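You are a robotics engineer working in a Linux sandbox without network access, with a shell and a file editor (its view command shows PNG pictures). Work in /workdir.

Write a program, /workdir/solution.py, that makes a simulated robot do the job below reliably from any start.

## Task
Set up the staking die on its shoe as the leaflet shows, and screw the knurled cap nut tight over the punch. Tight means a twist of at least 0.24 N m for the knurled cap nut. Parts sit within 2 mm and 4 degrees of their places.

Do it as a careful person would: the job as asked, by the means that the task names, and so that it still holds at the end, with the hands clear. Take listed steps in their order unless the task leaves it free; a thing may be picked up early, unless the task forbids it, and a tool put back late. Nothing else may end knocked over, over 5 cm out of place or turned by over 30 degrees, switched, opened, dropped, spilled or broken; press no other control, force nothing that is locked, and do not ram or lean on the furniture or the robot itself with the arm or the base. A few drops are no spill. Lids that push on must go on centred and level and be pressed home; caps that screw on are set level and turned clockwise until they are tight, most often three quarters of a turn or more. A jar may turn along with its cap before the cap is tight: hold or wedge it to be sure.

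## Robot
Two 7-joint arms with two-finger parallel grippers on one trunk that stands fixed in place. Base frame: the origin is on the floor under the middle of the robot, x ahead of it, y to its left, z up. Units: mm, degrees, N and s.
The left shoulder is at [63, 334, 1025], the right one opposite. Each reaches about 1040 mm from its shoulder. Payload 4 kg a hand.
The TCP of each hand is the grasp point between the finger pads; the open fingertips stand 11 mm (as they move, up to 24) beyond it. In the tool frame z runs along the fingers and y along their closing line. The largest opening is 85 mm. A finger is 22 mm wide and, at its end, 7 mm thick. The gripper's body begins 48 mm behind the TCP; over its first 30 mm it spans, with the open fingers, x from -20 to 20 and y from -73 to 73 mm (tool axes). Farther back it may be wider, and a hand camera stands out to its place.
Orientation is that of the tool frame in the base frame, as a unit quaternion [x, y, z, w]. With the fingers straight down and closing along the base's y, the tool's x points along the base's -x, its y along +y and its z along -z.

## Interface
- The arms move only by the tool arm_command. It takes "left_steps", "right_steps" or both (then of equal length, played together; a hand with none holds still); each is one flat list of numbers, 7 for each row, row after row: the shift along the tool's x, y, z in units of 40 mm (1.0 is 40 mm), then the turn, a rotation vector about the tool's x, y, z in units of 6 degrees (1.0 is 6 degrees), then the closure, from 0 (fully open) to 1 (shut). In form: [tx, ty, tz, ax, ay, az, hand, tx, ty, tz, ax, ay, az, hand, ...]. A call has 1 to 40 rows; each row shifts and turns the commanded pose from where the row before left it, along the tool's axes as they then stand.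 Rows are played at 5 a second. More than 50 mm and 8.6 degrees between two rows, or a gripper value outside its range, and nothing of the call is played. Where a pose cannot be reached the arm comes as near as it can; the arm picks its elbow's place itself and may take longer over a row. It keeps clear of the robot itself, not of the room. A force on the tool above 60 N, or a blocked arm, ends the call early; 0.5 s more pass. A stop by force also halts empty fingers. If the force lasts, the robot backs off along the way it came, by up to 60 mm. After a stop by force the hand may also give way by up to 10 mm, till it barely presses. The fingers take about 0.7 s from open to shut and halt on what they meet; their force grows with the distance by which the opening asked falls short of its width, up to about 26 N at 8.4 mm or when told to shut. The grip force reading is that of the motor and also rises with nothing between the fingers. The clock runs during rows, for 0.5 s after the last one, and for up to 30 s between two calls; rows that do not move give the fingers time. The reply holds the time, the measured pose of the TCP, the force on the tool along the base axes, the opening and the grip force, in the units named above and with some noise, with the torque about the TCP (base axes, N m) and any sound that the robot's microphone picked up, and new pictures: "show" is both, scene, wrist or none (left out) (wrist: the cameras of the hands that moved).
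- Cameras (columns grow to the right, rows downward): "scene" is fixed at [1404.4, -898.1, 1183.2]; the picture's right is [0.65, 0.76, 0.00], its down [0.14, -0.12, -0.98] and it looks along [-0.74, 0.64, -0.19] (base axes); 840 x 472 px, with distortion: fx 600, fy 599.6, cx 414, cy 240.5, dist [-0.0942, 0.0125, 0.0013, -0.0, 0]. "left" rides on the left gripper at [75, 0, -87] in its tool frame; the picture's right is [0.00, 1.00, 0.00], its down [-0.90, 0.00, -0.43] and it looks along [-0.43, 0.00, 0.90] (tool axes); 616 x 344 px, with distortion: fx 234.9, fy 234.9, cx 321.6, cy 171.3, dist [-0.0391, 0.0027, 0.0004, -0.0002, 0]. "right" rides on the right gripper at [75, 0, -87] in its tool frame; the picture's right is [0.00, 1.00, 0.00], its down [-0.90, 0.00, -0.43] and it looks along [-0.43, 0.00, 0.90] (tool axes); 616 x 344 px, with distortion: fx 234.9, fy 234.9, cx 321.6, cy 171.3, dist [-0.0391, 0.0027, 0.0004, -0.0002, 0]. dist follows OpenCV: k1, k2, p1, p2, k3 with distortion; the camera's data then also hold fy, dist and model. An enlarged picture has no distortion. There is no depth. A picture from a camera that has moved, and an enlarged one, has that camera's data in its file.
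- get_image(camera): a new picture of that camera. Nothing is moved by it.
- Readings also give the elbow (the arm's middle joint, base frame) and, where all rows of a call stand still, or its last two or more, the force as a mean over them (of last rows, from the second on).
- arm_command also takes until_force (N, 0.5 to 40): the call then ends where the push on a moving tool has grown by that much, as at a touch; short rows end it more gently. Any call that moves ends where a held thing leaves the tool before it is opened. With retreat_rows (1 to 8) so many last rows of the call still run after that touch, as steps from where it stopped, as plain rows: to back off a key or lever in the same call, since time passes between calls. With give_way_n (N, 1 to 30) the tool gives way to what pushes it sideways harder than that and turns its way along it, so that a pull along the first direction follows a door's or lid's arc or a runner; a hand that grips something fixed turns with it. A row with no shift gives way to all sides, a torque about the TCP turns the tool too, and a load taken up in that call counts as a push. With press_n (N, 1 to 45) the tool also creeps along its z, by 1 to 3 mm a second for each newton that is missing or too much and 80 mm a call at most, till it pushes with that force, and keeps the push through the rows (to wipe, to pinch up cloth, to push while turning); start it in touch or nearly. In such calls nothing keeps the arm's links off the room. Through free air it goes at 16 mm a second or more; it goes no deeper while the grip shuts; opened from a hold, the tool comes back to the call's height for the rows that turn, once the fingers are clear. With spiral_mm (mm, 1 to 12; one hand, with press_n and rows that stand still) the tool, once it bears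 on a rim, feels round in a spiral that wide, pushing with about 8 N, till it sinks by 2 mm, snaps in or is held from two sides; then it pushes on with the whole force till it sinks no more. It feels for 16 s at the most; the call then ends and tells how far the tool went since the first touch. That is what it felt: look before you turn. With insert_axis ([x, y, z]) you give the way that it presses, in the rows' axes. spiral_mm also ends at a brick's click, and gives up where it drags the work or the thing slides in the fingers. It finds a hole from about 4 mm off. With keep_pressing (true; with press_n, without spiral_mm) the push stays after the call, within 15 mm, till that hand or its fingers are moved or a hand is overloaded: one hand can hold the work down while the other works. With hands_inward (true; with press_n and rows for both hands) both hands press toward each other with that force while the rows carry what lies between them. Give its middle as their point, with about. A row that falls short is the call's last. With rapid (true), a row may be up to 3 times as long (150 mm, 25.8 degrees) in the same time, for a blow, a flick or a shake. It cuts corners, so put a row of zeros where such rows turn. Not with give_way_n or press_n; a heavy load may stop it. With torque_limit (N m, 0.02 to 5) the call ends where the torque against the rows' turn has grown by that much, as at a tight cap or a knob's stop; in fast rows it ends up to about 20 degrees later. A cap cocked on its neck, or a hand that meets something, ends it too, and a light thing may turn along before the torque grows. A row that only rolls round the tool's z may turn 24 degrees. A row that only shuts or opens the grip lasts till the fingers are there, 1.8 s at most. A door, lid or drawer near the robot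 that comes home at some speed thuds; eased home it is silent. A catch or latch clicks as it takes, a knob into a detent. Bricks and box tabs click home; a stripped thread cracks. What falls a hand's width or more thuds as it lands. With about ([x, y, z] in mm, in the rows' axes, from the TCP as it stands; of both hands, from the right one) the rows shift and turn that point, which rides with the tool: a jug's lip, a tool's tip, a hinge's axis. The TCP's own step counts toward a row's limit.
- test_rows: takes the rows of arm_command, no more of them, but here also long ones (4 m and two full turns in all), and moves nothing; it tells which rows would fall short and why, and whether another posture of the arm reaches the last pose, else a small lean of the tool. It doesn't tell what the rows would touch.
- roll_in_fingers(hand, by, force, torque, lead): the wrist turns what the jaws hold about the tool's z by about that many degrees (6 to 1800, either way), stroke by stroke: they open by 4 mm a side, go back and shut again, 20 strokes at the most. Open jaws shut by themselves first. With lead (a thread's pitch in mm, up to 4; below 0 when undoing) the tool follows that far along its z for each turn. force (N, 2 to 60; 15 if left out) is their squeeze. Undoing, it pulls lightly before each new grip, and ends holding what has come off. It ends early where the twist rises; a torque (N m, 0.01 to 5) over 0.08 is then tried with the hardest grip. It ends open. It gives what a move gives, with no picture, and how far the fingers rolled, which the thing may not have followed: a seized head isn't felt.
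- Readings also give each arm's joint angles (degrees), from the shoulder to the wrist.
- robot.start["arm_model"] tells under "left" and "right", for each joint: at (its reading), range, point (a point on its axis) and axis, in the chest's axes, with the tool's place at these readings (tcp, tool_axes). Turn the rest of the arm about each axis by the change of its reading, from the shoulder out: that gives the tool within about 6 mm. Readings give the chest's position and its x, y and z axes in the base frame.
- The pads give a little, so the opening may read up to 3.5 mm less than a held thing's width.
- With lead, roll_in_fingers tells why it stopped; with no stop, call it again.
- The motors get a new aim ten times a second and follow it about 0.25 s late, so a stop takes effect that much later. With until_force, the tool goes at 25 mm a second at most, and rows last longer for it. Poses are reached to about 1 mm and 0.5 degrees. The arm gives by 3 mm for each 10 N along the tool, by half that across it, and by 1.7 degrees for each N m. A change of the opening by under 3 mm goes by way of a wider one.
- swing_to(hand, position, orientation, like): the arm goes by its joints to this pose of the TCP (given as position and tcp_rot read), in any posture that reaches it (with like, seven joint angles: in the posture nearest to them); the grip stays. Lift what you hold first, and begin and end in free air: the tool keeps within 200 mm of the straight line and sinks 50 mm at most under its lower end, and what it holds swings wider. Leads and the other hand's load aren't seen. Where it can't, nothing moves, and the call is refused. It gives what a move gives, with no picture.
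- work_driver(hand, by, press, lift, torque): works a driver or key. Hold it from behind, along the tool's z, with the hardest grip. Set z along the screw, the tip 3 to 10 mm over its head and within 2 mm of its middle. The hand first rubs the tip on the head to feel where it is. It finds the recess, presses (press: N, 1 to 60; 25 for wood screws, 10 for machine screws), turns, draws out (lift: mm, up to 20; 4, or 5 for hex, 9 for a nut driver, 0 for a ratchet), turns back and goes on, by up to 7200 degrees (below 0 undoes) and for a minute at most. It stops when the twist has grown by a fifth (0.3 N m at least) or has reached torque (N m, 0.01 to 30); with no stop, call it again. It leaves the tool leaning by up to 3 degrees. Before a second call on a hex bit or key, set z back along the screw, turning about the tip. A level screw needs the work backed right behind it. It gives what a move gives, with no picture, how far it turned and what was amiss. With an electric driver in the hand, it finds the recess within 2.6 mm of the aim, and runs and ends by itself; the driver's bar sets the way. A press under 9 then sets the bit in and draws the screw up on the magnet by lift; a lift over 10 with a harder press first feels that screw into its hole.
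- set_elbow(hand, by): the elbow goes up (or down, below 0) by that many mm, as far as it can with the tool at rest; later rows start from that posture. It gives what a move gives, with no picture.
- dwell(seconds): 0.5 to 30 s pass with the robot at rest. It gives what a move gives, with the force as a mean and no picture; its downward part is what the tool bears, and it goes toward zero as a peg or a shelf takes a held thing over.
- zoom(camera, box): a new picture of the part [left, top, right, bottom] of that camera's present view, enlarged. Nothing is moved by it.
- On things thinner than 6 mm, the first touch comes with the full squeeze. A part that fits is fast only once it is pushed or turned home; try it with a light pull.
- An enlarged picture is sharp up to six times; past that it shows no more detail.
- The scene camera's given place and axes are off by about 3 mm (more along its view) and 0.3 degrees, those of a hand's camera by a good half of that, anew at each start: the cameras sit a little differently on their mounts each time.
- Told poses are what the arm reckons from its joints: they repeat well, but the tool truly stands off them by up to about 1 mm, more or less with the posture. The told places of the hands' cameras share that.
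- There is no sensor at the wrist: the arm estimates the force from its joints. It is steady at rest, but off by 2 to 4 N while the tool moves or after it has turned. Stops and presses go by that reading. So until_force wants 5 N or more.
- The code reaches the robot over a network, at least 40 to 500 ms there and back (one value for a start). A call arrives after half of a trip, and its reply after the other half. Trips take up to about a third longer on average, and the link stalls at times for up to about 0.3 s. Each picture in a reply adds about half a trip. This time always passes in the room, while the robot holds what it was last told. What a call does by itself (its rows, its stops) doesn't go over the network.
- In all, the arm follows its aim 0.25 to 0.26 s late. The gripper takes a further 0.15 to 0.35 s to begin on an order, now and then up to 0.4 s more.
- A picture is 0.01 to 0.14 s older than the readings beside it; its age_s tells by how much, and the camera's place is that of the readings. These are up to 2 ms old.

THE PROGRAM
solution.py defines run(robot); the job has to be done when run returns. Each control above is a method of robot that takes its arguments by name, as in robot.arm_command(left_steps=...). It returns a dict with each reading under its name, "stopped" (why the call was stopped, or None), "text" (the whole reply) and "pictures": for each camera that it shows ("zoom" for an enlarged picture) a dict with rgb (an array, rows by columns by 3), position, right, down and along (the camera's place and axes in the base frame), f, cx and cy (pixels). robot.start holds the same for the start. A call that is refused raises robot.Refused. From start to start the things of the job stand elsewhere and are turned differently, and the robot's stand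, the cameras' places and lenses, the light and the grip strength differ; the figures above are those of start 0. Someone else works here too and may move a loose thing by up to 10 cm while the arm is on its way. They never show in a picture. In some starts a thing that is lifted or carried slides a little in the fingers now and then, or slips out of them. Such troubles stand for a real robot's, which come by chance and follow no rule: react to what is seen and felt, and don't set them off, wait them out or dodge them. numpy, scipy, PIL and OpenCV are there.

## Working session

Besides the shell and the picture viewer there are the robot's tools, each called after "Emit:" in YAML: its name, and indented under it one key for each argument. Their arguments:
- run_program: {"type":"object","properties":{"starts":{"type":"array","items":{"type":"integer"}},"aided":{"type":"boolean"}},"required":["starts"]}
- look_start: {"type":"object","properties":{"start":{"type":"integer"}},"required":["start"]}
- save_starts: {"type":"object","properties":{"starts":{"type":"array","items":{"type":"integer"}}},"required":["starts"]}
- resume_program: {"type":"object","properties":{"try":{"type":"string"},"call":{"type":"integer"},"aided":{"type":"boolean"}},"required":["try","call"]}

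Start 0 reads:
time_s: 0.0
left_position: [474.4, 409.9, 1113.0]
left_tcp_rot: [0.001, 1.0, -0.001, 0.001]
left_force: [0.0, 0.0, 0.0]
left_moment: [0.0, 0.0, 0.0]
left_grip_width: 85.2
left_grasp_force: 0.0
left_joint angles: [33.6, 23.1, 69.5, 78.4, -21.8, 92.7, -146.7]
left_elbow: [208.1, 243.0, 1408.9]
right_position: [494.9, -521.2, 1044.6]
right_tcp_rot: [0.0, 1.0, 0.0, -0.001]
right_force: [0.0, 0.0, 0.0]
right_moment: [0.0, 0.0, 0.0]
right_grip_width: 85.2
right_grasp_force: 0.0
right_joint angles: [5.9, 27.7, 48.8, 78.5, -20.5, 83.0, -137.9]
right_elbow: [260.1, -317.0, 1394.9]
chest position: [-0.1, -0.0, 1024.7]
chest axes: [[1.0, 0.0004, 0.0], [-0.0004, 1.0, 0.0], [0.0, 0.0, 1.0]]
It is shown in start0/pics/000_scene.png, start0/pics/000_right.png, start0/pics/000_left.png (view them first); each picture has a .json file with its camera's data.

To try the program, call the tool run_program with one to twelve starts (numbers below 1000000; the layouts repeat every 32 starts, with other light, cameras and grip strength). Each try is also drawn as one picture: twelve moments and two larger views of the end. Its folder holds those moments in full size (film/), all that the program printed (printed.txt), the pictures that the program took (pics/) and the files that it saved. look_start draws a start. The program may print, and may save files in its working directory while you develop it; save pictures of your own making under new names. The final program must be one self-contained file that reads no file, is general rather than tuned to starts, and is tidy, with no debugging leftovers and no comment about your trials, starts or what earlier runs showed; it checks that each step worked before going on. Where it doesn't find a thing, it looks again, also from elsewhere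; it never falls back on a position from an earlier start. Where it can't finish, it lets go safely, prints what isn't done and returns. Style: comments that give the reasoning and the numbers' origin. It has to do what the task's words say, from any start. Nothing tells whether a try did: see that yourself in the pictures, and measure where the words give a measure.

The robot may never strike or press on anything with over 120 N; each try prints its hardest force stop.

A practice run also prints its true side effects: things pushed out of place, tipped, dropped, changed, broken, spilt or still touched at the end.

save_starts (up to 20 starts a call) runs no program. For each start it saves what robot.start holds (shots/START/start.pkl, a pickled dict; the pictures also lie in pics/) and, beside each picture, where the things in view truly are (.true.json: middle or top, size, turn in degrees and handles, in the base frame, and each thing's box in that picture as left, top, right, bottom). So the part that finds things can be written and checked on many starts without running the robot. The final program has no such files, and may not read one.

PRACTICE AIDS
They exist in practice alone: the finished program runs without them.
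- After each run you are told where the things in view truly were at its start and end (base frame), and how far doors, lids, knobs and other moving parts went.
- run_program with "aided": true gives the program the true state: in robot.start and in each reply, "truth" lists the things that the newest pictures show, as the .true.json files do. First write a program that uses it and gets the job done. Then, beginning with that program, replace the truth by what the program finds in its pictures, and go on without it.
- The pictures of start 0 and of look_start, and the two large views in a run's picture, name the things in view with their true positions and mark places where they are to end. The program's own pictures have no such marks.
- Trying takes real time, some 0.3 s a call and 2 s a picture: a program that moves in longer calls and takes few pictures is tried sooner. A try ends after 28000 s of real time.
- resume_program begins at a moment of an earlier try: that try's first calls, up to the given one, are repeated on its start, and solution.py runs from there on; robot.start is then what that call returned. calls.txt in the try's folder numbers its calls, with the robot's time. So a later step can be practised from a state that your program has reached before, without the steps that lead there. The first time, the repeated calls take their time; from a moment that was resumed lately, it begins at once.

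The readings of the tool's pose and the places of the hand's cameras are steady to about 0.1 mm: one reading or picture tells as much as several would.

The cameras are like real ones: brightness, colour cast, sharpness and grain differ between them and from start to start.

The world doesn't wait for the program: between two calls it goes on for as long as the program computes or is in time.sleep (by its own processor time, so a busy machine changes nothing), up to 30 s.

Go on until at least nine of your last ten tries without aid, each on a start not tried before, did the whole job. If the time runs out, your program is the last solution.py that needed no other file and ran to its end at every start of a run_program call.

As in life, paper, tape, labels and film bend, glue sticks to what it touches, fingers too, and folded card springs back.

```bash
cd /workdir; ls -laR . | head -60; cat start0/pics/*.json; nproc; free -g
```

```text
.:
total 16
drwxr-xr-x  4 agent agent 4096 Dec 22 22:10 .
drwxr-xr-x 22 root  root  4096 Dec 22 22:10 ..
drwxr-xr-x  2 agent agent 4096 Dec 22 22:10 pics
drwxr-xr-x  3 agent agent 4096 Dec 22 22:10 start0

./pics:
total 8
drwxr-xr-x 2 agent agent 4096 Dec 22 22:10 .
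drwxr-xr-x 4 agent agent 4096 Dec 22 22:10 ..

./start0:
total 12
drwxr-xr-x 3 agent agent 4096 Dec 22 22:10 .
drwxr-xr-x 4 agent agent 4096 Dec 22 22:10 ..
drwxr-xr-x 2 agent agent 4096 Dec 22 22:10 pics

./start0/pics:
total 1104
drwxr-xr-x 2 agent agent   4096 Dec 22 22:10 .
drwxr-xr-x 3 agent agent   4096 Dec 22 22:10 ..
-rw-r--r-- 1 agent agent    274 Jan  1  1970 000_left.json
-rw-r--r-- 1 agent agent 260071 Jan  1  1970 000_left.png
-rw-r--r-- 1 agent agent    268 Jan  1  1970 000_right.json
-rw-r--r-- 1 agent agent 233614 Jan  1  1970 000_right.png
-rw-r--r-- 1 agent agent    271 Jan  1  1970 000_scene.json
-rw-r--r-- 1 agent agent 609859 Jan  1  1970 000_scene.png
{"position": [399.7, 410.1, 1200.0], "right": [0.0027, 1.0, -0.0003], "down": [0.9013, -0.0023, 0.4333], "along": [0.4333, -0.0015, -0.9013], "f": 234.9, "cx": 321.6, "cy": 171.3, "fy": 234.9, "dist": [-0.0391, 0.0027, 0.0004, -0.0002, 0], "model": "radial", "age_s": 0.116}{"position": [420.5, -521.5, 1131.9], "right": [0.0011, 1.0, 0.0005], "down": [0.903, -0.0011, 0.4296], "along": [0.4296, 0.0, -0.903], "f": 234.9, "cx": 321.6, "cy": 171.3, "fy": 234.9, "dist": [-0.0391, 0.0027, 0.0004, -0.0002, 0], "model": "radial", "age_s": 0.105}{"position": [1404.4, -898.1, 1183.2], "right": [0.6513, 0.7588, 0.0], "down": [0.145, -0.1244, -0.9816], "along": [-0.7448, 0.6393, -0.1911], "f": 600.0, "cx": 414.0, "cy": 240.5, "fy": 599.6, "dist": [-0.0942, 0.0125, 0.0013, -0.0, 0], "model": "radial", "age_s": 0.11}2
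               total        used        free      shared  buff/cache   available
Mem:               3           0           3           0           0           3
Swap:              0           0           0
```

View /workdir/start0/pics/000_scene.png

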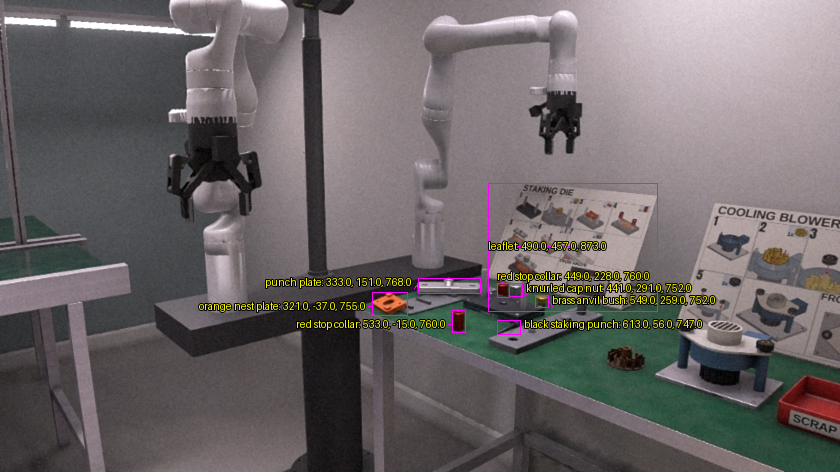

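View /workdir/start0/pics/000_right.png

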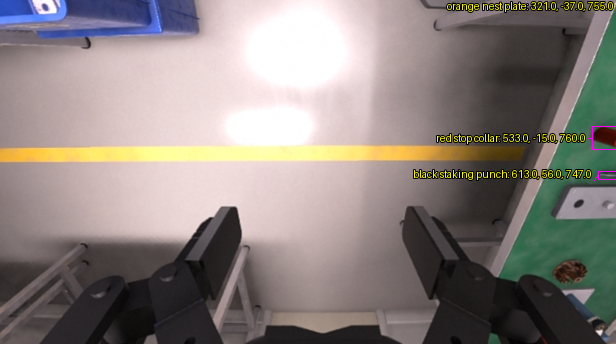

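View /workdir/start0/pics/000_left.png

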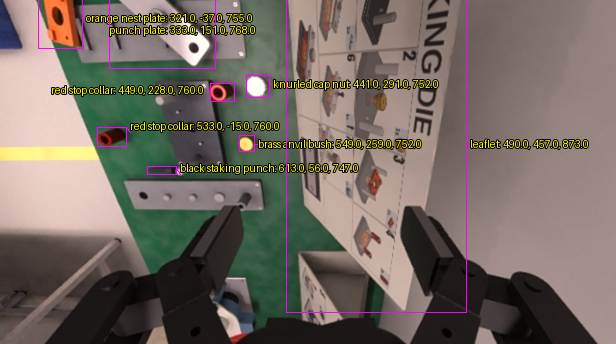

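Emit:
save_starts:
  starts: [0,1,2,3,4,5,6,7,8,9,10,11,12,13,14,15]

```text
shots/0: start.pkl, pics/000_scene.true.json, pics/000_right.true.json, pics/000_left.true.json
shots/1: start.pkl, pics/000_scene.true.json, pics/000_right.true.json, pics/000_left.true.json
shots/2: start.pkl, pics/000_scene.true.json, pics/000_right.true.json, pics/000_left.true.json
shots/3: start.pkl, pics/000_scene.true.json, pics/000_right.true.json, pics/000_left.true.json
shots/4: start.pkl, pics/000_scene.true.json, pics/000_right.true.json, pics/000_left.true.json
shots/5: start.pkl, pics/000_scene.true.json, pics/000_right.true.json, pics/000_left.true.json
shots/6: start.pkl, pics/000_scene.true.json, pics/000_right.true.json, pics/000_left.true.json
shots/7: start.pkl, pics/000_scene.true.json, pics/000_right.true.json, pics/000_left.true.json
shots/8: start.pkl, pics/000_scene.true.json, pics/000_right.true.json, pics/000_left.true.json
shots/9: start.pkl, pics/000_scene.true.json, pics/000_right.true.json, pics/000_left.true.json
shots/10: start.pkl, pics/000_scene.true.json, pics/000_right.true.json, pics/000_left.true.json
shots/11: start.pkl, pics/000_scene.true.json, pics/000_right.true.json, pics/000_left.true.json
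shots/12: start.pkl, pics/000_scene.true.json, pics/000_right.true.json, pics/000_left.true.json
shots/13: start.pkl, pics/000_scene.true.json, pics/000_right.true.json, pics/000_left.true.json
shots/14: start.pkl, pics/000_scene.true.json, pics/000_right.true.json, pics/000_left.true.json
shots/15: start.pkl, pics/000_scene.true.json, pics/000_right.true.json, pics/000_left.true.json
```

Emit:
look_start:
  start: 1

```text
time_s: 0.0
left_position: [428.7, 166.9, 1106.2]
left_tcp_rot: [-0.001, 1.0, -0.001, 0.0]
left_force: [0.0, 0.0, 0.0]
left_moment: [0.0, 0.0, 0.0]
left_grip_width: 85.1
left_grasp_force: 0.0
left_joint angles: [-17.4, 21.6, -61.1, 80.0, 18.8, 89.1, 137.7]
left_elbow: [200.0, 382.9, 1418.0]
right_position: [418.6, -191.0, 1095.1]
right_tcp_rot: [-0.001, 1.0, 0.0, 0.001]
right_force: [0.0, 0.0, 0.0]
right_moment: [0.0, 0.0, 0.0]
right_grip_width: 85.1
right_grasp_force: 0.2
right_joint angles: [-16.6, 15.2, -49.6, 85.4, 11.6, 84.6, 147.0]
right_elbow: [159.0, -366.9, 1432.2]
chest position: [-0.0, -0.1, 1024.9]
chest axes: [[1.0, 0.0004, 0.0], [-0.0004, 1.0, 0.0], [0.0, 0.0, 1.0]]
pictures: runs/002_start1/pics/000_scene.png, runs/002_start1/pics/000_right.png, runs/002_start1/pics/000_left.png
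```

Emit:
save_starts:
  starts: [16,17,18,19,20,21,22,23,24,25,26,27,28,29,30,31]

```text
shots/16: start.pkl, pics/000_scene.true.json, pics/000_right.true.json, pics/000_left.true.json
shots/17: start.pkl, pics/000_scene.true.json, pics/000_right.true.json, pics/000_left.true.json
shots/18: start.pkl, pics/000_scene.true.json, pics/000_right.true.json, pics/000_left.true.json
shots/19: start.pkl, pics/000_scene.true.json, pics/000_right.true.json, pics/000_left.true.json
shots/20: start.pkl, pics/000_scene.true.json, pics/000_right.true.json, pics/000_left.true.json
shots/21: start.pkl, pics/000_scene.true.json, pics/000_right.true.json, pics/000_left.true.json
shots/22: start.pkl, pics/000_scene.true.json, pics/000_right.true.json, pics/000_left.true.json
shots/23: start.pkl, pics/000_scene.true.json, pics/000_right.true.json, pics/000_left.true.json
shots/24: start.pkl, pics/000_scene.true.json, pics/000_right.true.json, pics/000_left.true.json
shots/25: start.pkl, pics/000_scene.true.json, pics/000_right.true.json, pics/000_left.true.json
shots/26: start.pkl, pics/000_scene.true.json, pics/000_right.true.json, pics/000_left.true.json
shots/27: start.pkl, pics/000_scene.true.json, pics/000_right.true.json, pics/000_left.true.json
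shots/28: start.pkl, pics/000_scene.true.json, pics/000_right.true.json, pics/000_left.true.json
shots/29: start.pkl, pics/000_scene.true.json, pics/000_right.true.json, pics/000_left.true.json
shots/30: start.pkl, pics/000_scene.true.json, pics/000_right.true.json, pics/000_left.true.json
shots/31: start.pkl, pics/000_scene.true.json, pics/000_right.true.json, pics/000_left.true.json
```

```bash
cd /workdir; cat shots/0/pics/000_scene.true.json; echo; cat shots/0/pics/000_left.true.json; echo; python3 -c "
import pickle
d=pickle.load(open('shots/0/start.pkl','rb'))
for k,v in d.items():
    if k=='pictures':
        for c,p in v.items(): print(c,{a:(b if a!='rgb' else b.shape) for a,b in p.items()})
    else: print(k,repr(v))
"; python3 -V; python3 -c "import cv2,scipy,numpy;print(cv2.__version__,scipy.__version__,numpy.__version__)"; pip list 2>/dev/null
```

```text
{"time_s": 0.0, "things": [{"name": "brass anvil bush", "centre": [549.0, 259.0, 752.0], "size": [28.0, 28.0, 24.0], "yaw": -163.0, "tilt": 0, "foot_top_z": [740.0, 763.0], "box": [535, 295, 548, 307]}, {"name": "orange nest plate", "centre": [321.0, -37.0, 755.0], "size": [86.0, 56.0, 16.0], "yaw": -13.0, "tilt": 15, "foot_top_z": [740.0, 770.0], "box": [372, 292, 407, 315]}, {"name": "punch plate", "centre": [333.0, 151.0, 768.0], "size": [160.0, 52.0, 28.0], "yaw": 45.0, "tilt": 0, "foot_top_z": [754.0, 782.0], "box": [418, 278, 480, 293]}, {"name": "black staking punch", "centre": [613.0, 56.0, 747.0], "size": [18.0, 18.0, 63.0], "yaw": -178.0, "tilt": 84, "foot_top_z": [735.0, 759.0], "box": [497, 320, 520, 334]}, {"name": "red stop collar", "centre": [533.0, -15.0, 760.0], "size": [28.0, 28.0, 40.0], "yaw": 144.0, "tilt": 0, "foot_top_z": [740.0, 780.0], "box": [452, 310, 465, 332]}, {"name": "red stop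 collar", "centre": [449.0, 228.0, 760.0], "size": [28.0, 28.0, 40.0], "yaw": -69.0, "tilt": 0, "foot_top_z": [740.0, 780.0], "box": [497, 283, 509, 297]}, {"name": "knurled cap nut", "centre": [441.0, 291.0, 752.0], "size": [36.0, 36.0, 25.0], "yaw": 42.0, "tilt": 0, "foot_top_z": [740.0, 765.0], "box": [509, 283, 522, 296]}, {"name": "leaflet", "centre": [490.0, 457.0, 873.0], "size": [420.0, 193.0, 265.0], "yaw": 2.0, "tilt": 0, "foot_top_z": [740.0, 1005.0], "box": [488, 183, 657, 311]}]}
{"time_s": 0.0, "things": [{"name": "brass anvil bush", "centre": [549.0, 259.0, 752.0], "size": [28.0, 28.0, 24.0], "yaw": -163.0, "tilt": 0, "foot_top_z": [740.0, 763.0], "box": [239, 135, 254, 151]}, {"name": "orange nest plate", "centre": [321.0, -37.0, 755.0], "size": [86.0, 56.0, 16.0], "yaw": -13.0, "tilt": 15, "foot_top_z": [740.0, 770.0], "box": [38, -15, 82, 48]}, {"name": "punch plate", "centre": [333.0, 151.0, 768.0], "size": [160.0, 52.0, 28.0], "yaw": 45.0, "tilt": 0, "foot_top_z": [754.0, 782.0], "box": [109, -21, 215, 68]}, {"name": "black staking punch", "centre": [613.0, 56.0, 747.0], "size": [18.0, 18.0, 63.0], "yaw": -178.0, "tilt": 84, "foot_top_z": [735.0, 759.0], "box": [147, 166, 176, 174]}, {"name": "red stop collar", "centre": [533.0, -15.0, 760.0], "size": [28.0, 28.0, 40.0], "yaw": 144.0, "tilt": 0, "foot_top_z": [740.0, 780.0], "box": [97, 127, 126, 146]}, {"name": "red stop collar", "centre": [449.0, 228.0, 760.0], "size": [28.0, 28.0, 40.0], "yaw": -69.0, "tilt": 0, "foot_top_z": [740.0, 780.0], "box": [210, 83, 234, 101]}, {"name": "knurled cap nut", "centre": [441.0, 291.0, 752.0], "size": [36.0, 36.0, 25.0], "yaw": 42.0, "tilt": 0, "foot_top_z": [740.0, 765.0], "box": [246, 75, 269, 97]}, {"name": "leaflet", "centre": [490.0, 457.0, 873.0], "size":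 [420.0, 193.0, 265.0], "yaw": 2.0, "tilt": 0, "foot_top_z": [740.0, 1005.0], "box": [286, -22, 466, 312]}]}
stopped None
text 'time_s: 0.0\nleft_position: [474.4, 409.9, 1113.0]\nleft_tcp_rot: [0.001, 1.0, -0.001, 0.001]\nleft_force: [0.0, 0.0, 0.0]\nleft_moment: [0.0, 0.0, 0.0]\nleft_grip_width: 85.2\nleft_grasp_force: 0.0\nleft_joint angles: [33.6, 23.1, 69.5, 78.4, -21.8, 92.7, -146.7]\nleft_elbow: [208.1, 243.0, 1408.9]\nright_position: [494.9, -521.2, 1044.6]\nright_tcp_rot: [0.0, 1.0, 0.0, -0.001]\nright_force: [0.0, 0.0, 0.0]\nright_moment: [0.0, 0.0, 0.0]\nright_grip_width: 85.2\nright_grasp_force: 0.0\nright_joint angles: [5.9, 27.7, 48.8, 78.5, -20.5, 83.0, -137.9]\nright_elbow: [260.1, -317.0, 1394.9]\nchest position: [-0.1, -0.0, 1024.7]\nchest axes: [[1.0, 0.0004, 0.0], [-0.0004, 1.0, 0.0], [0.0, 0.0, 1.0]]'
time_s 0.0
left_position [474.4, 409.9, 1113.0]
left_tcp_rot [0.001, 1.0, -0.001, 0.001]
left_force [0.0, 0.0, 0.0]
left_moment [0.0, 0.0, 0.0]
left_grip_width 85.2
left_grasp_force 0.0
left_joint angles [33.6, 23.1, 69.5, 78.4, -21.8, 92.7, -146.7]
left_elbow [208.1, 243.0, 1408.9]
right_position [494.9, -521.2, 1044.6]
right_tcp_rot [0.0, 1.0, 0.0, -0.001]
right_force [0.0, 0.0, 0.0]
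right_moment [0.0, 0.0, 0.0]
right_grip_width 85.2
right_grasp_force 0.0
right_joint angles [5.9, 27.7, 48.8, 78.5, -20.5, 83.0, -137.9]
right_elbow [260.1, -317.0, 1394.9]
chest position [-0.1, -0.0, 1024.7]
chest axes [[1.0, 0.0004, 0.0], [-0.0004, 1.0, 0.0], [0.0, 0.0, 1.0]]
scene {'position': array([1404.4, -898.1, 1183.2]), 'right': array([0.6513, 0.7588, 0.    ]), 'down': array([ 0.145 , -0.1244, -0.9816]), 'along': array([-0.7448,  0.6393, -0.1911]), 'f': 600.0, 'cx': 414.0, 'cy': 240.5, 'fy': 599.6, 'dist': array([-0.0942,  0.0125,  0.0013, -0.    ,  0.    ]), 'model': 'radial', 'age_s': 0.11, 'rgb': (472, 840, 3)}
right {'position': array([ 420.5, -521.5, 1131.9]), 'right': array([1.1e-03, 1.0e+00, 5.0e-04]), 'down': array([ 0.903 , -0.0011,  0.4296]), 'along': array([ 0.4296,  0.    , -0.903 ]), 'f': 234.9, 'cx': 321.6, 'cy': 171.3, 'fy': 234.9, 'dist': array([-0.0391,  0.0027,  0.0004, -0.0002,  0.    ]), 'model': 'radial', 'age_s': 0.105, 'rgb': (344, 616, 3)}
left {'position': array([ 399.7,  410.1, 1200. ]), 'right': array([ 2.7e-03,  1.0e+00, -3.0e-04]), 'down': array([ 0.9013, -0.0023,  0.4333]), 'along': array([ 0.4333, -0.0015, -0.9013]), 'f': 234.9, 'cx': 321.6, 'cy': 171.3, 'fy': 234.9, 'dist': array([-0.0391,  0.0027,  0.0004, -0.0002,  0.    ]), 'model': 'radial', 'age_s': 0.116, 'rgb': (344, 616, 3)}
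arm_model {'left': {'at': [33.58, 23.14, 69.49, 78.44, -21.76, 92.74, -146.73], 'range': [[-175.0, 175.0], [-126.0, 126.0], [-175.0, 175.0], [2.0, 145.0], [-175.0, 175.0], [-117.0, 117.0], [-175.0, 175.0]], 'point': [[60.0, 330.0, -128.4], [63.0, 334.5, 0.0], [135.4, 294.1, 193.4], [207.6, 243.4, 384.6], [385.2, 352.4, 392.5], [473.9, 410.1, 397.7], [474.4, 409.8, 230.3]], 'axis': [[0.0, 0.0, -1.0], [0.5531, 0.8331, 0.0], [0.3274, -0.2174, 0.9195], [-0.5237, 0.7683, 0.3681], [0.8361, 0.5463, 0.0493], [-0.5469, 0.8372, -0.0023], [0.0025, -0.0011, -1.0]], 'slides': [False, False, False, False, False, False, False], 'tcp': [474.8, 409.6, 88.2], 'tool_axes': [[-1.0, 0.002, -0.0025], [0.002, 1.0, -0.0011], [0.0025, -0.0011, -1.0]]}, 'right': {'at': [5.87, 27.71, 48.79, 78.46, -20.55, 82.98, -137.93], 'range': [[-175.0, 175.0], [-126.0, 126.0], [-175.0, 175.0], [2.0, 145.0], [-175.0, 175.0], [-117.0, 117.0], [-175.0, 175.0]], 'point': [[60.0, -330.0, -128.4], [60.6, -335.3, 0.0], [158.5, -331.7, 186.2], [259.6, -317.1, 370.3], [416.9, -451.1, 342.4], [495.0, -521.5, 329.3], [494.9, -521.4, 161.9]], 'axis': [[0.0, 0.0, 1.0], [-0.1023, 0.9948, 0.0], [-0.4626, -0.0475, -0.8853], [0.5952, 0.7235, -0.3498], [-0.7364, 0.6653, 0.1231], [0.6703, 0.7421, -0.0016], [0.0017, 0.0006, 1.0]], 'slides': [False, False, False, False, False, False, False], 'tcp': [494.6, -521.5, 19.8], 'tool_axes': [[-1.0, 0.0003, 0.0017], [0.0003, 1.0, -0.0006], [-0.0017, -0.0006, -1.0]]}}
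Python 3.13.15
4.12.0 1.16.1 2.3.5
```

View /workdir/runs/002_start1/pics/000_scene.png

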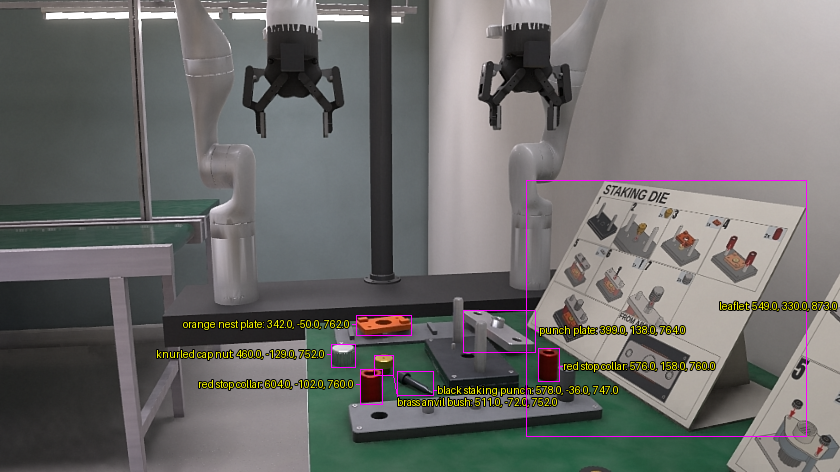

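View /workdir/runs/002_start1/pics/000_left.png

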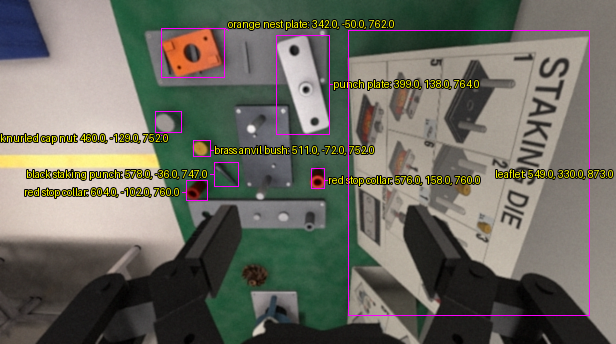

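View /workdir/runs/002_start1/pics/000_right.png

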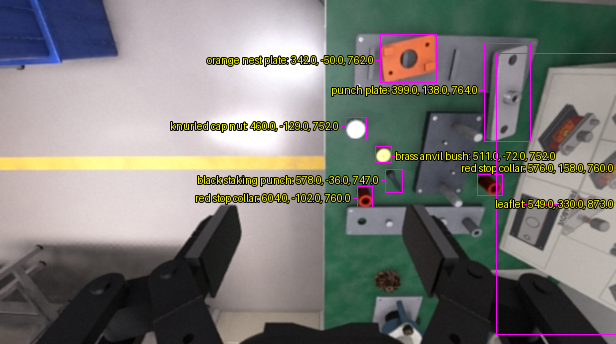

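```bash
cd /workdir; cat > tab.py <<'E'
import json,pickle,numpy as np
for s in range(32):
    T={}
    for c in ['scene','left','right']:
        for t in json.load(open(f'shots/{s}/pics/000_{c}.true.json'))['things']:
            T[(t['name'],tuple(t['centre']))]=t
    d=pickle.load(open(f'shots/{s}/start.pkl','rb'))
    print(s,'L',np.round(d['left_position']).astype(int),'R',np.round(d['right_position']).astype(int),'cam',d['pictures']['scene']['position'].astype(int),d['pictures']['scene']['f'],d['pictures']['left']['f'])
    print('   '+' | '.join(f"{t['name'].split()[-2 if 'plate' in t['name'] else -1][:5]}{'P' if 'plate' in t['name'] else ''} {[int(x) for x in t['centre']]} y{t['yaw']:.0f} t{t['tilt']}" for k,t in sorted(T.items())).replace(', ',','))
print({(t['name'],tuple(t['size'])) for s in range(32) for c in ['scene','left','right'] for t in json.load(open(f'shots/{s}/pics/000_{c}.true.json'))['things']})
E
python3 tab.py
cat > solution.py <<'E'
import numpy as np
from PIL import Image
def run(robot):
    for i,b in enumerate([[520,170,820,440],[570,190,690,270],[660,200,800,290],[540,240,700,350],[590,310,710,410],[320,285,620,450],[410,290,550,390],[320,305,440,410]]):
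        r=robot.zoom(camera='scene',box=b)
        p=r['pictures']['zoom']
        print({a:(v if a!='rgb' else v.shape) for a,v in p.items()}, r['text'])
        Image.fromarray(p['rgb']).save(f'z{i}.png')
E
```

```text
0 L [ 474  410 1113] R [ 495 -521 1045] cam [1404 -898 1183] 600.0 234.9
   punch [613,56,747] y-178 t84 | bush [549,259,752] y-163 t0 | nut [441,291,752] y42 t0 | leafl [490,457,873] y2 t0 | nestP [321,-37,755] y-13 t15 | punchP [333,151,768] y45 t0 | colla [449,228,760] y-69 t0 | colla [533,-15,760] y144 t0
1 L [ 429  167 1106] R [ 419 -191 1095] cam [1340 -179 1084] 600.0 234.9
   punch [578,-36,747] y-57 t84 | bush [511,-72,752] y142 t0 | nut [460,-129,752] y-11 t0 | leafl [549,330,873] y6 t0 | nestP [342,-50,762] y103 t0 | punchP [399,138,764] y15 t10 | colla [576,158,760] y49 t0 | colla [604,-102,760] y-126 t0
2 L [ 441  130 1066] R [ 483 -249 1061] cam [1264 -463 1269] 600.0 234.9
   punch [842,25,747] y-20 t84 | bush [607,-132,752] y133 t0 | nut [508,-38,756] y-156 t12 | leafl [622,302,873] y3 t0 | nestP [400,-56,757] y18 t12 | punchP [467,82,768] y49 t0 | colla [620,-80,760] y-167 t0 | colla [694,-33,754] y91 t90
3 L [ 442  316 1059] R [ 452  -85 1107] cam [1435 -637 1390] 600.0 234.9
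   punch [791,-27,747] y-19 t84 | bush [547,19,752] y30 t0 | nut [696,171,766] y-43 t0 | leafl [633,401,873] y3 t0 | nestP [631,-31,748] y161 t0 | punchP [508,245,757] y-1 t2 | colla [631,227,760] y99 t0 | colla [800,274,754] y-89 t90
4 L [ 507  350 1040] R [ 446 -115 1039] cam [1386 -188 1138] 583.5 234.9
   punch [566,57,747] y-131 t84 | bush [680,-10,752] y-138 t0 | nut [808,-64,758] y1 t90 | leafl [605,436,873] y2 t0 | nestP [389,57,752] y-78 t7 | punchP [532,261,758] y-26 t3 | colla [655,55,760] y-100 t0 | colla [857,72,760] y27 t0
5 L [ 520  248 1022] R [ 442 -129 1091] cam [1388 -154 1224] 597.0 234.9
   punch [659,197,747] y118 t84 | bush [509,-64,752] y143 t0 | nut [694,-164,752] y-48 t0 | leafl [550,344,873] y1 t0 | nestP [617,-53,748] y-29 t0 | punchP [386,153,760] y-9 t0 | colla [759,198,760] y103 t0 | colla [822,73,760] y-81 t0
6 L [ 520  352 1072] R [ 451  -91 1068] cam [1334 -311 1093] 600.0 234.9
   punch [598,-93,747] y79 t84 | bush [587,-12,752] y-92 t0 | nut [791,154,752] y-134 t0 | leafl [542,352,873] y-2 t0 | nestP [518,-76,748] y88 t0 | punchP [520,164,757] y-160 t2 | colla [418,-19,766] y78 t0 | colla [802,13,754] y-90 t90
7 L [ 484  247 1029] R [ 488 -240 1019] cam [1554 -722 1193] 600.0 234.9
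   punch [588,-108,747] y18 t84 | bush [776,-34,753] y143 t7 | nut [637,-38,752] y-143 t0 | leafl [582,349,873] y7 t0 | nestP [380,-85,762] y86 t0 | punchP [450,118,762] y-104 t15 | colla [684,-149,760] y-19 t0 | colla [746,195,760] y-91 t0
8 L [ 418  191 1076] R [ 506 -199 1030] cam [-437  300 1405] 600.0 234.9
   punch [865,-136,747] y103 t84 | bush [637,66,752] y-162 t0 | nut [692,-80,766] y113 t0 | leafl [775,225,873] y-39 t0 | nestP [428,-99,748] y103 t0 | punchP [412,91,767] y94 t13 | colla [542,-180,760] y165 t0 | colla [768,-153,760] y-84 t0 | impel [787,-313,756] y-45 t0
9 L [ 420  190 1089] R [ 417 -193 1100] cam [1275 -483 1167] 600.0 234.9
   punch [785,116,753] y67 t98 | bush [550,-15,752] y-27 t0 | nut [775,-129,760] y82 t30 | leafl [607,363,873] y2 t0 | nestP [345,-91,755] y104 t16 | punchP [445,18,762] y-92 t18 | colla [605,206,760] y127 t0 | colla [630,-59,760] y-175 t0
10 L [ 490  391 1085] R [ 537  -81 1022] cam [1319 -376 1134] 600.0 234.9
   punch [889,137,747] y-63 t84 | bush [579,77,752] y-109 t0 | nut [686,69,752] y33 t0 | leafl [605,450,873] y-7 t0 | nestP [472,62,759] y154 t11 | punchP [526,274,758] y0 t3 | colla [696,-13,760] y102 t0 | colla [775,148,774] y-108 t0
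11 L [ 485  244 1066] R [ 415 -198 1126] cam [-207  256 1179] 600.0 234.9
   punch [761,-152,747] y54 t84 | bush [739,71,752] y-17 t0 | nut [658,78,752] y-111 t0 | leafl [848,157,873] y-46 t0 | nestP [453,-67,748] y-115 t0 | punchP [516,171,766] y175 t8 | colla [519,-171,760] y102 t0 | colla [608,-201,774] y66 t0
12 L [ 468  277 1033] R [ 444 -120 1090] cam [1307 -166 1209] 600.0 234.9
   punch [624,223,747] y95 t84 | bush [642,-4,752] y63 t0 | nut [572,10,752] y76 t0 | leafl [630,388,873] y-5 t0 | nestP [517,204,748] y-33 t0 | punchP [400,125,768] y90 t0 | colla [478,-102,760] y86 t0 | colla [713,34,774] y-61 t0
13 L [ 425  450 1126] R [ 374  -33 1113] cam [1531 -402 1136] 600.0 234.9
   punch [448,273,747] y-44 t84 | bush [547,303,752] y-46 t0 | nut [583,42,752] y98 t0 | leafl [532,459,873] y-2 t0 | nestP [567,-35,748] y-162 t0 | punchP [351,226,767] y-107 t8 | colla [548,222,760] y-62 t0 | colla [643,292,760] y103 t0
14 L [ 496  364 1019] R [ 455  -72 1043] cam [1307 -176 1161] 582.2 234.9
   punch [710,-95,753] y-98 t97 | bush [671,189,752] y126 t0 | nut [752,194,752] y158 t0 | leafl [667,337,873] y-1 t0 | nestP [496,-105,758] y163 t12 | punchP [500,152,763] y13 t8 | colla [462,69,766] y-174 t0 | colla [635,-108,760] y-108 t0
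15 L [ 444  122 1066] R [ 520 -301 1027] cam [ 640 -856 1128] 581.0 234.9
   punch [472,-59,747] y-4 t84 | nut [882,-345,825] y-45 t0 | bush [668,-215,753] y-126 t8 | nut [659,-109,766] y125 t0 | leafl [792,172,873] y-46 t0 | nestP [556,-243,762] y-108 t0 | punchP [613,146,758] y-46 t3 | colla [539,-122,760] y55 t0 | colla [597,-137,760] y-77 t0 | impel [787,-313,756] y-45 t0
16 L [ 482  253 1072] R [ 520 -160 1041] cam [1597 -362 1260] 600.0 234.9
   punch [618,172,754] y-93 t67 | bush [727,-7,752] y33 t0 | nut [438,240,752] y-140 t0 | leafl [502,417,873] y3 t0 | nestP [465,14,748] y-162 t0 | punchP [348,191,765] y111 t8 | colla [560,-60,760] y73 t0 | colla [605,-16,754] y-90 t90
17 L [ 433  157 1102] R [ 398 -230 1114] cam [1603 -548 1232] 600.0 234.9
   punch [619,95,747] y3 t84 | bush [449,-82,752] y-111 t0 | nut [688,-104,759] y87 t25 | leafl [569,371,873] y12 t0 | nestP [576,-51,748] y178 t0 | punchP [409,-4,764] y-179 t7 | colla [548,195,760] y-40 t0 | colla [756,-2,760] y-167 t0
18 L [ 489  238 1016] R [ 511 -186 1034] cam [1258 -490 1219] 600.0 234.9
   punch [649,-84,747] y-160 t84 | bush [500,-137,752] y-95 t0 | nut [750,-33,766] y0 t0 | leafl [591,348,873] y-4 t0 | nestP [545,-55,748] y-118 t0 | punchP [405,158,763] y-33 t8 | colla [648,-18,760] y-132 t0 | colla [794,175,760] y-75 t0
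19 L [ 422  182 1075] R [ 500 -214 1053] cam [-264 -177 1070] 600.0 234.9
   punch [425,25,747] y-140 t84 | bush [768,-3,752] y37 t0 | nut [594,3,752] y0 t0 | leafl [569,414,873] y4 t0 | nestP [373,155,759] y-117 t11 | punchP [525,-82,754] y-165 t0 | colla [474,171,760] y-129 t0 | colla [539,248,760] y116 t0
20 L [ 461  287 1058] R [ 455  -64 1067] cam [1161 -416 1250] 600.0 234.9
   punch [597,-131,747] y104 t84 | bush [636,225,752] y-113 t0 | nut [825,150,752] y171 t0 | leafl [652,361,873] y-1 t0 | nestP [509,-118,748] y-97 t0 | punchP [337,38,758] y-109 t6 | colla [587,-76,760] y-138 t0 | colla [722,198,760] y160 t0
21 L [ 438  143 1068] R [ 394 -237 1116] cam [ 900 -812 1232] 563.6 234.9
   punch [678,-291,747] y-55 t84 | bush [651,-93,753] y36 t8 | nut [531,-184,758] y48 t90 | nestP [364,-42,758] y-66 t14 | punchP [513,128,767] y-19 t13 | colla [407,-150,760] y48 t0 | colla [498,-129,760] y133 t0
22 L [ 440  318 1119] R [ 438 -139 1093] cam [1286 -353 1110] 600.0 234.9
   punch [630,-82,747] y65 t84 | bush [531,17,752] y-30 t0 | nut [822,159,752] y-12 t0 | leafl [614,408,873] y5 t0 | nestP [355,-81,756] y180 t18 | punchP [422,141,767] y38 t14 | colla [540,237,760] y-88 t0 | colla [616,6,760] y93 t0
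23 L [ 409  210 1118] R [ 414 -201 1075] cam [1239 -452 1081] 600.0 234.9
   punch [765,81,747] y-91 t84 | bush [441,-94,752] y-12 t0 | nut [655,-14,766] y-65 t0 | leafl [520,348,873] y-2 t0 | nestP [286,-111,752] y-86 t8 | punchP [464,175,757] y18 t2 | colla [395,-171,760] y-91 t0 | colla [571,-109,760] y92 t0
24 L [ 417  194 1101] R [ 414 -199 1109] cam [1360 -129 1080] 600.0 234.9
   punch [681,-114,747] y-77 t84 | bush [741,12,752] y118 t0 | nut [748,-88,752] y-108 t0 | leafl [596,348,873] y3 t0 | nestP [568,-71,748] y124 t0 | punchP [332,106,766] y132 t5 | colla [454,-4,760] y-71 t0 | colla [745,151,754] y89 t90
25 L [ 479  256 1024] R [ 502 -210 1037] cam [1144 -496 1232] 600.0 234.9
   punch [576,203,747] y109 t84 | bush [566,145,752] y-93 t0 | nut [773,149,752] y-166 t0 | leafl [491,345,873] y0 t0 | nestP [322,-85,762] y160 t17 | punchP [514,-70,754] y-30 t0 | colla [665,-12,774] y-115 t0 | colla [677,-64,774] y14 t0
26 L [ 488  465 1080] R [ 376  -11 1075] cam [1357 -746 1287] 600.0 234.9
   punch [648,224,747] y72 t84 | bush [796,201,752] y-128 t0 | nut [567,294,752] y7 t0 | leafl [556,469,873] y0 t0 | nestP [415,174,754] y178 t0 | punchP [406,274,760] y-172 t0 | colla [498,-25,760] y38 t0 | colla [556,42,760] y-150 t0
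27 L [ 500  214 1031] R [ 504 -206 1027] cam [  934 -1043  1415] 600.0 234.9
   punch [681,-9,747] y-179 t84 | bush [616,-125,753] y-41 t7 | nut [723,-192,752] y80 t0 | leafl [801,176,873] y-42 t0 | nestP [329,-9,759] y153 t17 | punchP [476,185,763] y29 t16 | colla [503,-39,760] y-179 t0 | colla [653,88,760] y15 t0 | impel [787,-313,756] y-45 t0
28 L [ 453  299 1086] R [ 375  -27 1084] cam [1185 -179 1217] 600.0 234.9
   punch [410,171,747] y13 t84 | bush [505,242,752] y114 t0 | nut [580,18,752] y59 t0 | leafl [479,473,873] y-2 t0 | nestP [315,33,759] y-3 t13 | punchP [350,175,768] y90 t0 | colla [450,3,760] y-36 t0 | colla [526,90,760] y168 t0
29 L [ 440  134 1122] R [ 483 -249 1028] cam [1114 -711 1194] 600.0 234.9
   punch [657,-44,747] y-33 t84 | bush [548,-74,752] y-115 t0 | nut [781,-34,752] y50 t0 | leafl [631,332,873] y-11 t0 | nestP [414,-112,759] y-104 t11 | punchP [445,96,765] y-122 t10 | colla [539,-170,760] y-12 t0 | colla [821,-121,760] y-149 t0
30 L [ 472  269 1036] R [ 441 -134 1076] cam [1368 -346 1124] 600.0 234.9
   punch [479,166,747] y58 t84 | bush [808,81,752] y134 t0 | nut [574,166,752] y-111 t0 | leafl [592,371,873] y2 t0 | nestP [548,-93,748] y90 t0 | punchP [433,34,765] y-102 t19 | colla [461,-119,760] y-166 t0 | colla [719,207,754] y-179 t90
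31 L [ 510  186 1045] R [ 432 -157 1055] cam [1449 -232 1211] 600.0 234.9
   punch [709,179,747] y133 t84 | bush [862,119,752] y13 t0 | nut [593,-105,752] y-147 t0 | leafl [680,352,873] y6 t0 | nestP [437,-138,757] y73 t11 | punchP [494,126,765] y-139 t9 | colla [519,-91,760] y4 t0 | colla [732,-148,760] y29 t0
{('red stop collar', (28.0, 28.0, 40.0)), ('black thumb nut', (28.0, 28.0, 15.0)), ('knurled cap nut', (36.0, 36.0, 25.0)), ('leaflet', (420.0, 193.0, 265.0)), ('black staking punch', (18.0, 18.0, 63.0)), ('scorched impeller', (68.0, 68.0, 32.0)), ('orange nest plate', (86.0, 56.0, 16.0)), ('punch plate', (160.0, 52.0, 28.0)), ('brass anvil bush', (28.0, 28.0, 24.0))}
```

Emit:
run_program:
  starts: [1]
  aided: true

```text
start 1: the program ran to its end; ended at 3 s after 8 calls; force stops 0; side effects: none; picture: runs/004_start1/film.png
truly, at the start (base frame, mm): brass anvil bush middle [511.0, -72.0, 752.0], turned 142.0 degrees; orange nest plate middle [342.0, -50.0, 762.0], turned 103.0 degrees; punch plate middle [399.0, 138.0, 764.0], turned 15.0 degrees; black staking punch middle [578.0, -36.0, 747.0], turned -57.0 degrees; red stop collar middle [576.0, 158.0, 760.0], turned 49.0 degrees; red stop collar middle [604.0, -102.0, 760.0], turned -126.0 degrees; knurled cap nut middle [460.0, -129.0, 752.0], turned -11.0 degrees; leaflet middle [549.0, 330.0, 873.0], turned 6.0 degrees
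truly, at the end (base frame, mm): brass anvil bush middle [511.0, -72.0, 752.0], turned 142.0 degrees; orange nest plate middle [342.0, -50.0, 762.0], turned 103.0 degrees; punch plate middle [399.0, 138.0, 764.0], turned 15.0 degrees; black staking punch middle [578.0, -36.0, 747.0], turned -57.0 degrees; red stop collar middle [576.0, 158.0, 760.0], turned 49.0 degrees; red stop collar middle [604.0, -102.0, 760.0], turned -126.0 degrees; knurled cap nut middle [460.0, -129.0, 752.0], turned -11.0 degrees; leaflet middle [549.0, 330.0, 873.0], turned 6.0 degrees
{'position': array([1340.2, -179.6, 1084.7]), 'right': array([0.1792, 0.9838, 0.    ]), 'down': array([ 0.1752, -0.0319, -0.984 ]), 'along': array([-0.9681,  0.1763, -0.1781]), 'f': 999.7, 'cx': 73.4, 'cy': 123.8, 'age_s': 0.084, 'rgb': (475, 840, 3)} 1.67 times; it has an f, cx and cy of its own
{'position': array([1340.2, -179.6, 1084.7]), 'right': array([0.1792, 0.9838, 0.    ]), 'down': array([ 0.1752, -0.0319, -0.984 ]), 'along': array([-0.9681,  0.1763, -0.1781]), 'f': 3483.1, 'cx': -854.0, 'cy': 300.6, 'age_s': 0.103, 'rgb': (475, 840, 3)} 5.81 times; it has an f, cx and cy of its own
{'position': array([1340.2, -179.6, 1084.7]), 'right': array([0.1792, 0.9838, 0.    ]), 'down': array([ 0.1752, -0.0319, -0.984 ]), 'along': array([-0.9681,  0.1763, -0.1781]), 'f': 3033.5, 'cx': -1228.8, 'cy': 215.2, 'age_s': 0.084, 'rgb': (475, 840, 3)} 5.06 times; it has an f, cx and cy of its own
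{'position': array([1340.2, -179.6, 1084.7]), 'right': array([0.1792, 0.9838, 0.    ]), 'down': array([ 0.1752, -0.0319, -0.984 ]), 'along': array([-0.9681,  0.1763, -0.1781]), 'f': 2523.6, 'cx': -462.7, 'cy': 2.9, 'age_s': 0.093, 'rgb': (475, 840, 3)} 4.21 times; it has an f, cx and cy of its own
{'position': array([1340.2, -179.6, 1084.7]), 'right': array([0.1792, 0.9838, 0.    ]), 'down': array([ 0.1752, -0.0319, -0.984 ]), 'along': array([-0.9681,  0.1763, -0.1781]), 'f': 2725.0, 'cx': -676.4, 'cy': -318.7, 'age_s': 0.088, 'rgb': (475, 840, 3)} 4.54 times; it has an f, cx and cy of its own
{'position': array([1340.2, -179.6, 1084.7]), 'right': array([0.1792, 0.9838, 0.    ]), 'down': array([ 0.1752, -0.0319, -0.984 ]), 'along': array([-0.9681,  0.1763, -0.1781]), 'f': 1647.7, 'cx': 261.5, 'cy': -118.1, 'age_s': 0.076, 'rgb': (475, 840, 3)} 2.75 times; it has an f, cx and cy of its own
{'position': array([1340.2, -179.6, 1084.7]), 'right': array([0.1792, 0.9838, 0.    ]), 'down': array([ 0.1752, -0.0319, -0.984 ]), 'along': array([-0.9681,  0.1763, -0.1781]), 'f': 2805.2, 'cx': 108.2, 'cy': -231.6, 'age_s': 0.095, 'rgb': (475, 840, 3)} 4.68 times; it has an f, cx and cy of its own
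{'position': array([1340.2, -179.6, 1084.7]), 'right': array([0.1792, 0.9838, 0.    ]), 'down': array([ 0.1752, -0.0319, -0.984 ]), 'along': array([-0.9681,  0.1763, -0.1781]), 'f': 2673.3, 'cx': 573.1, 'cy': -288.0, 'age_s': 0.08, 'rgb': (475, 840, 3)} 4.46 times; it has an f, cx and cy of its own
```

```bash
cd /workdir; ls -R runs/004_start1 | head -60; cat runs/004_start1/calls.txt
```

```text
runs/004_start1:
calls.txt
film
film.png
pics
printed.txt
solution.py
z0.png
z1.png
z2.png
z3.png
z4.png
z5.png
z6.png
z7.png

runs/004_start1/film:
00_0s.png
01_0s.png
02_0s.png
03_0s.png
04_0s.png
05_0s.png
06_3s.png
07_3s.png
08_3s.png
09_3s.png
10_3s.png
11_3s.png

runs/004_start1/pics:
000_left.json
000_left.png
000_right.json
000_right.png
000_scene.json
000_scene.png
001_zoom.json
001_zoom.png
002_zoom.json
002_zoom.png
003_zoom.json
003_zoom.png
004_zoom.json
004_zoom.png
005_zoom.json
005_zoom.png
006_zoom.json
006_zoom.png
007_zoom.json
007_zoom.png
008_zoom.json
008_zoom.png
1 0.1 s zoom
2 0.5 s zoom
3 1.0 s zoom
4 1.4 s zoom
5 1.8 s zoom
6 2.2 s zoom
7 2.6 s zoom
8 3.0 s zoom
```

View /workdir/runs/004_start1/z0.png

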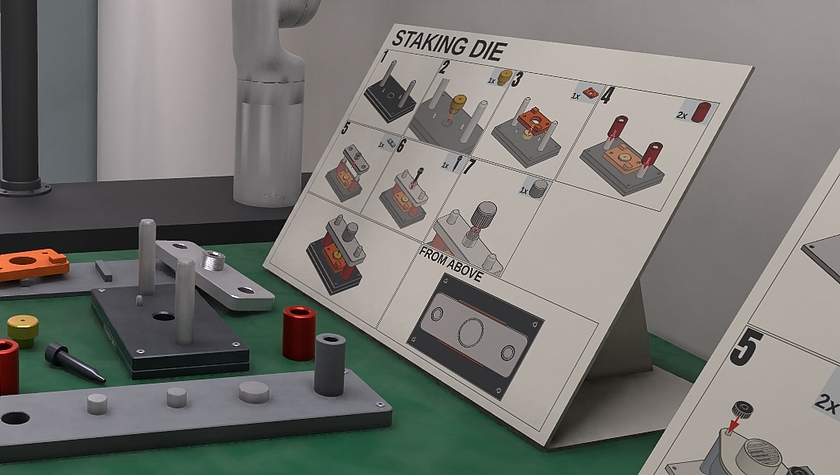

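View /workdir/runs/004_start1/z5.png

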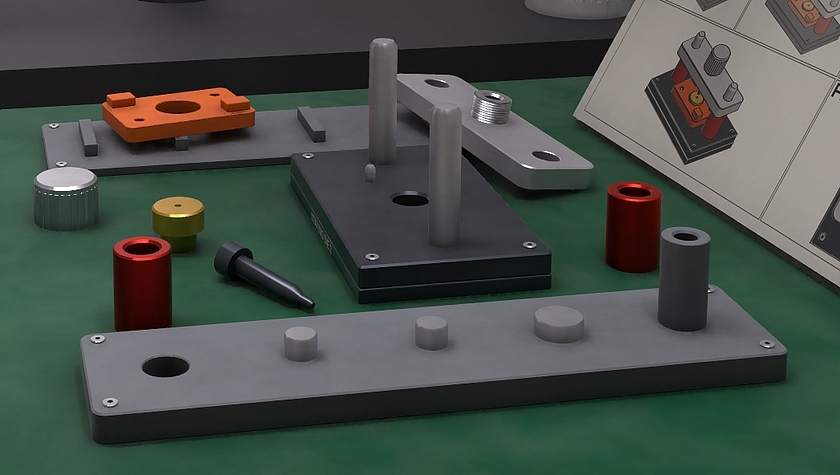

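```bash
cd /workdir; cat > mont.py <<'E'
import sys
from PIL import Image, ImageDraw
def mont(files,out,cols=2,scale=1.0,label=True):
    ims=[Image.open(f).convert('RGB') if isinstance(f,str) else f for f in files]
    ims=[i.resize((int(i.width*scale),int(i.height*scale)),Image.LANCZOS) if scale!=1 else i for i in ims]
    w=max(i.width for i in ims);h=max(i.height for i in ims)
    rows=(len(ims)+cols-1)//cols
    M=Image.new('RGB',(w*cols,h*rows))
    for k,i in enumerate(ims):
        M.paste(i,((k%cols)*w,(k//cols)*h))
        if label and isinstance(files[k],str): ImageDraw.Draw(M).text(((k%cols)*w+3,(k//cols)*h+3),files[k][-34:],fill=(255,255,0))
    M.save(out)
if __name__=='__main__':
    mont(sys.argv[4:],sys.argv[1],int(sys.argv[2]),float(sys.argv[3]))
E
mkdir -p v; python3 mont.py v/a1.png 2 1 runs/004_start1/z{1,2,3,4,6,7}.png
```

```text
(no output)
```

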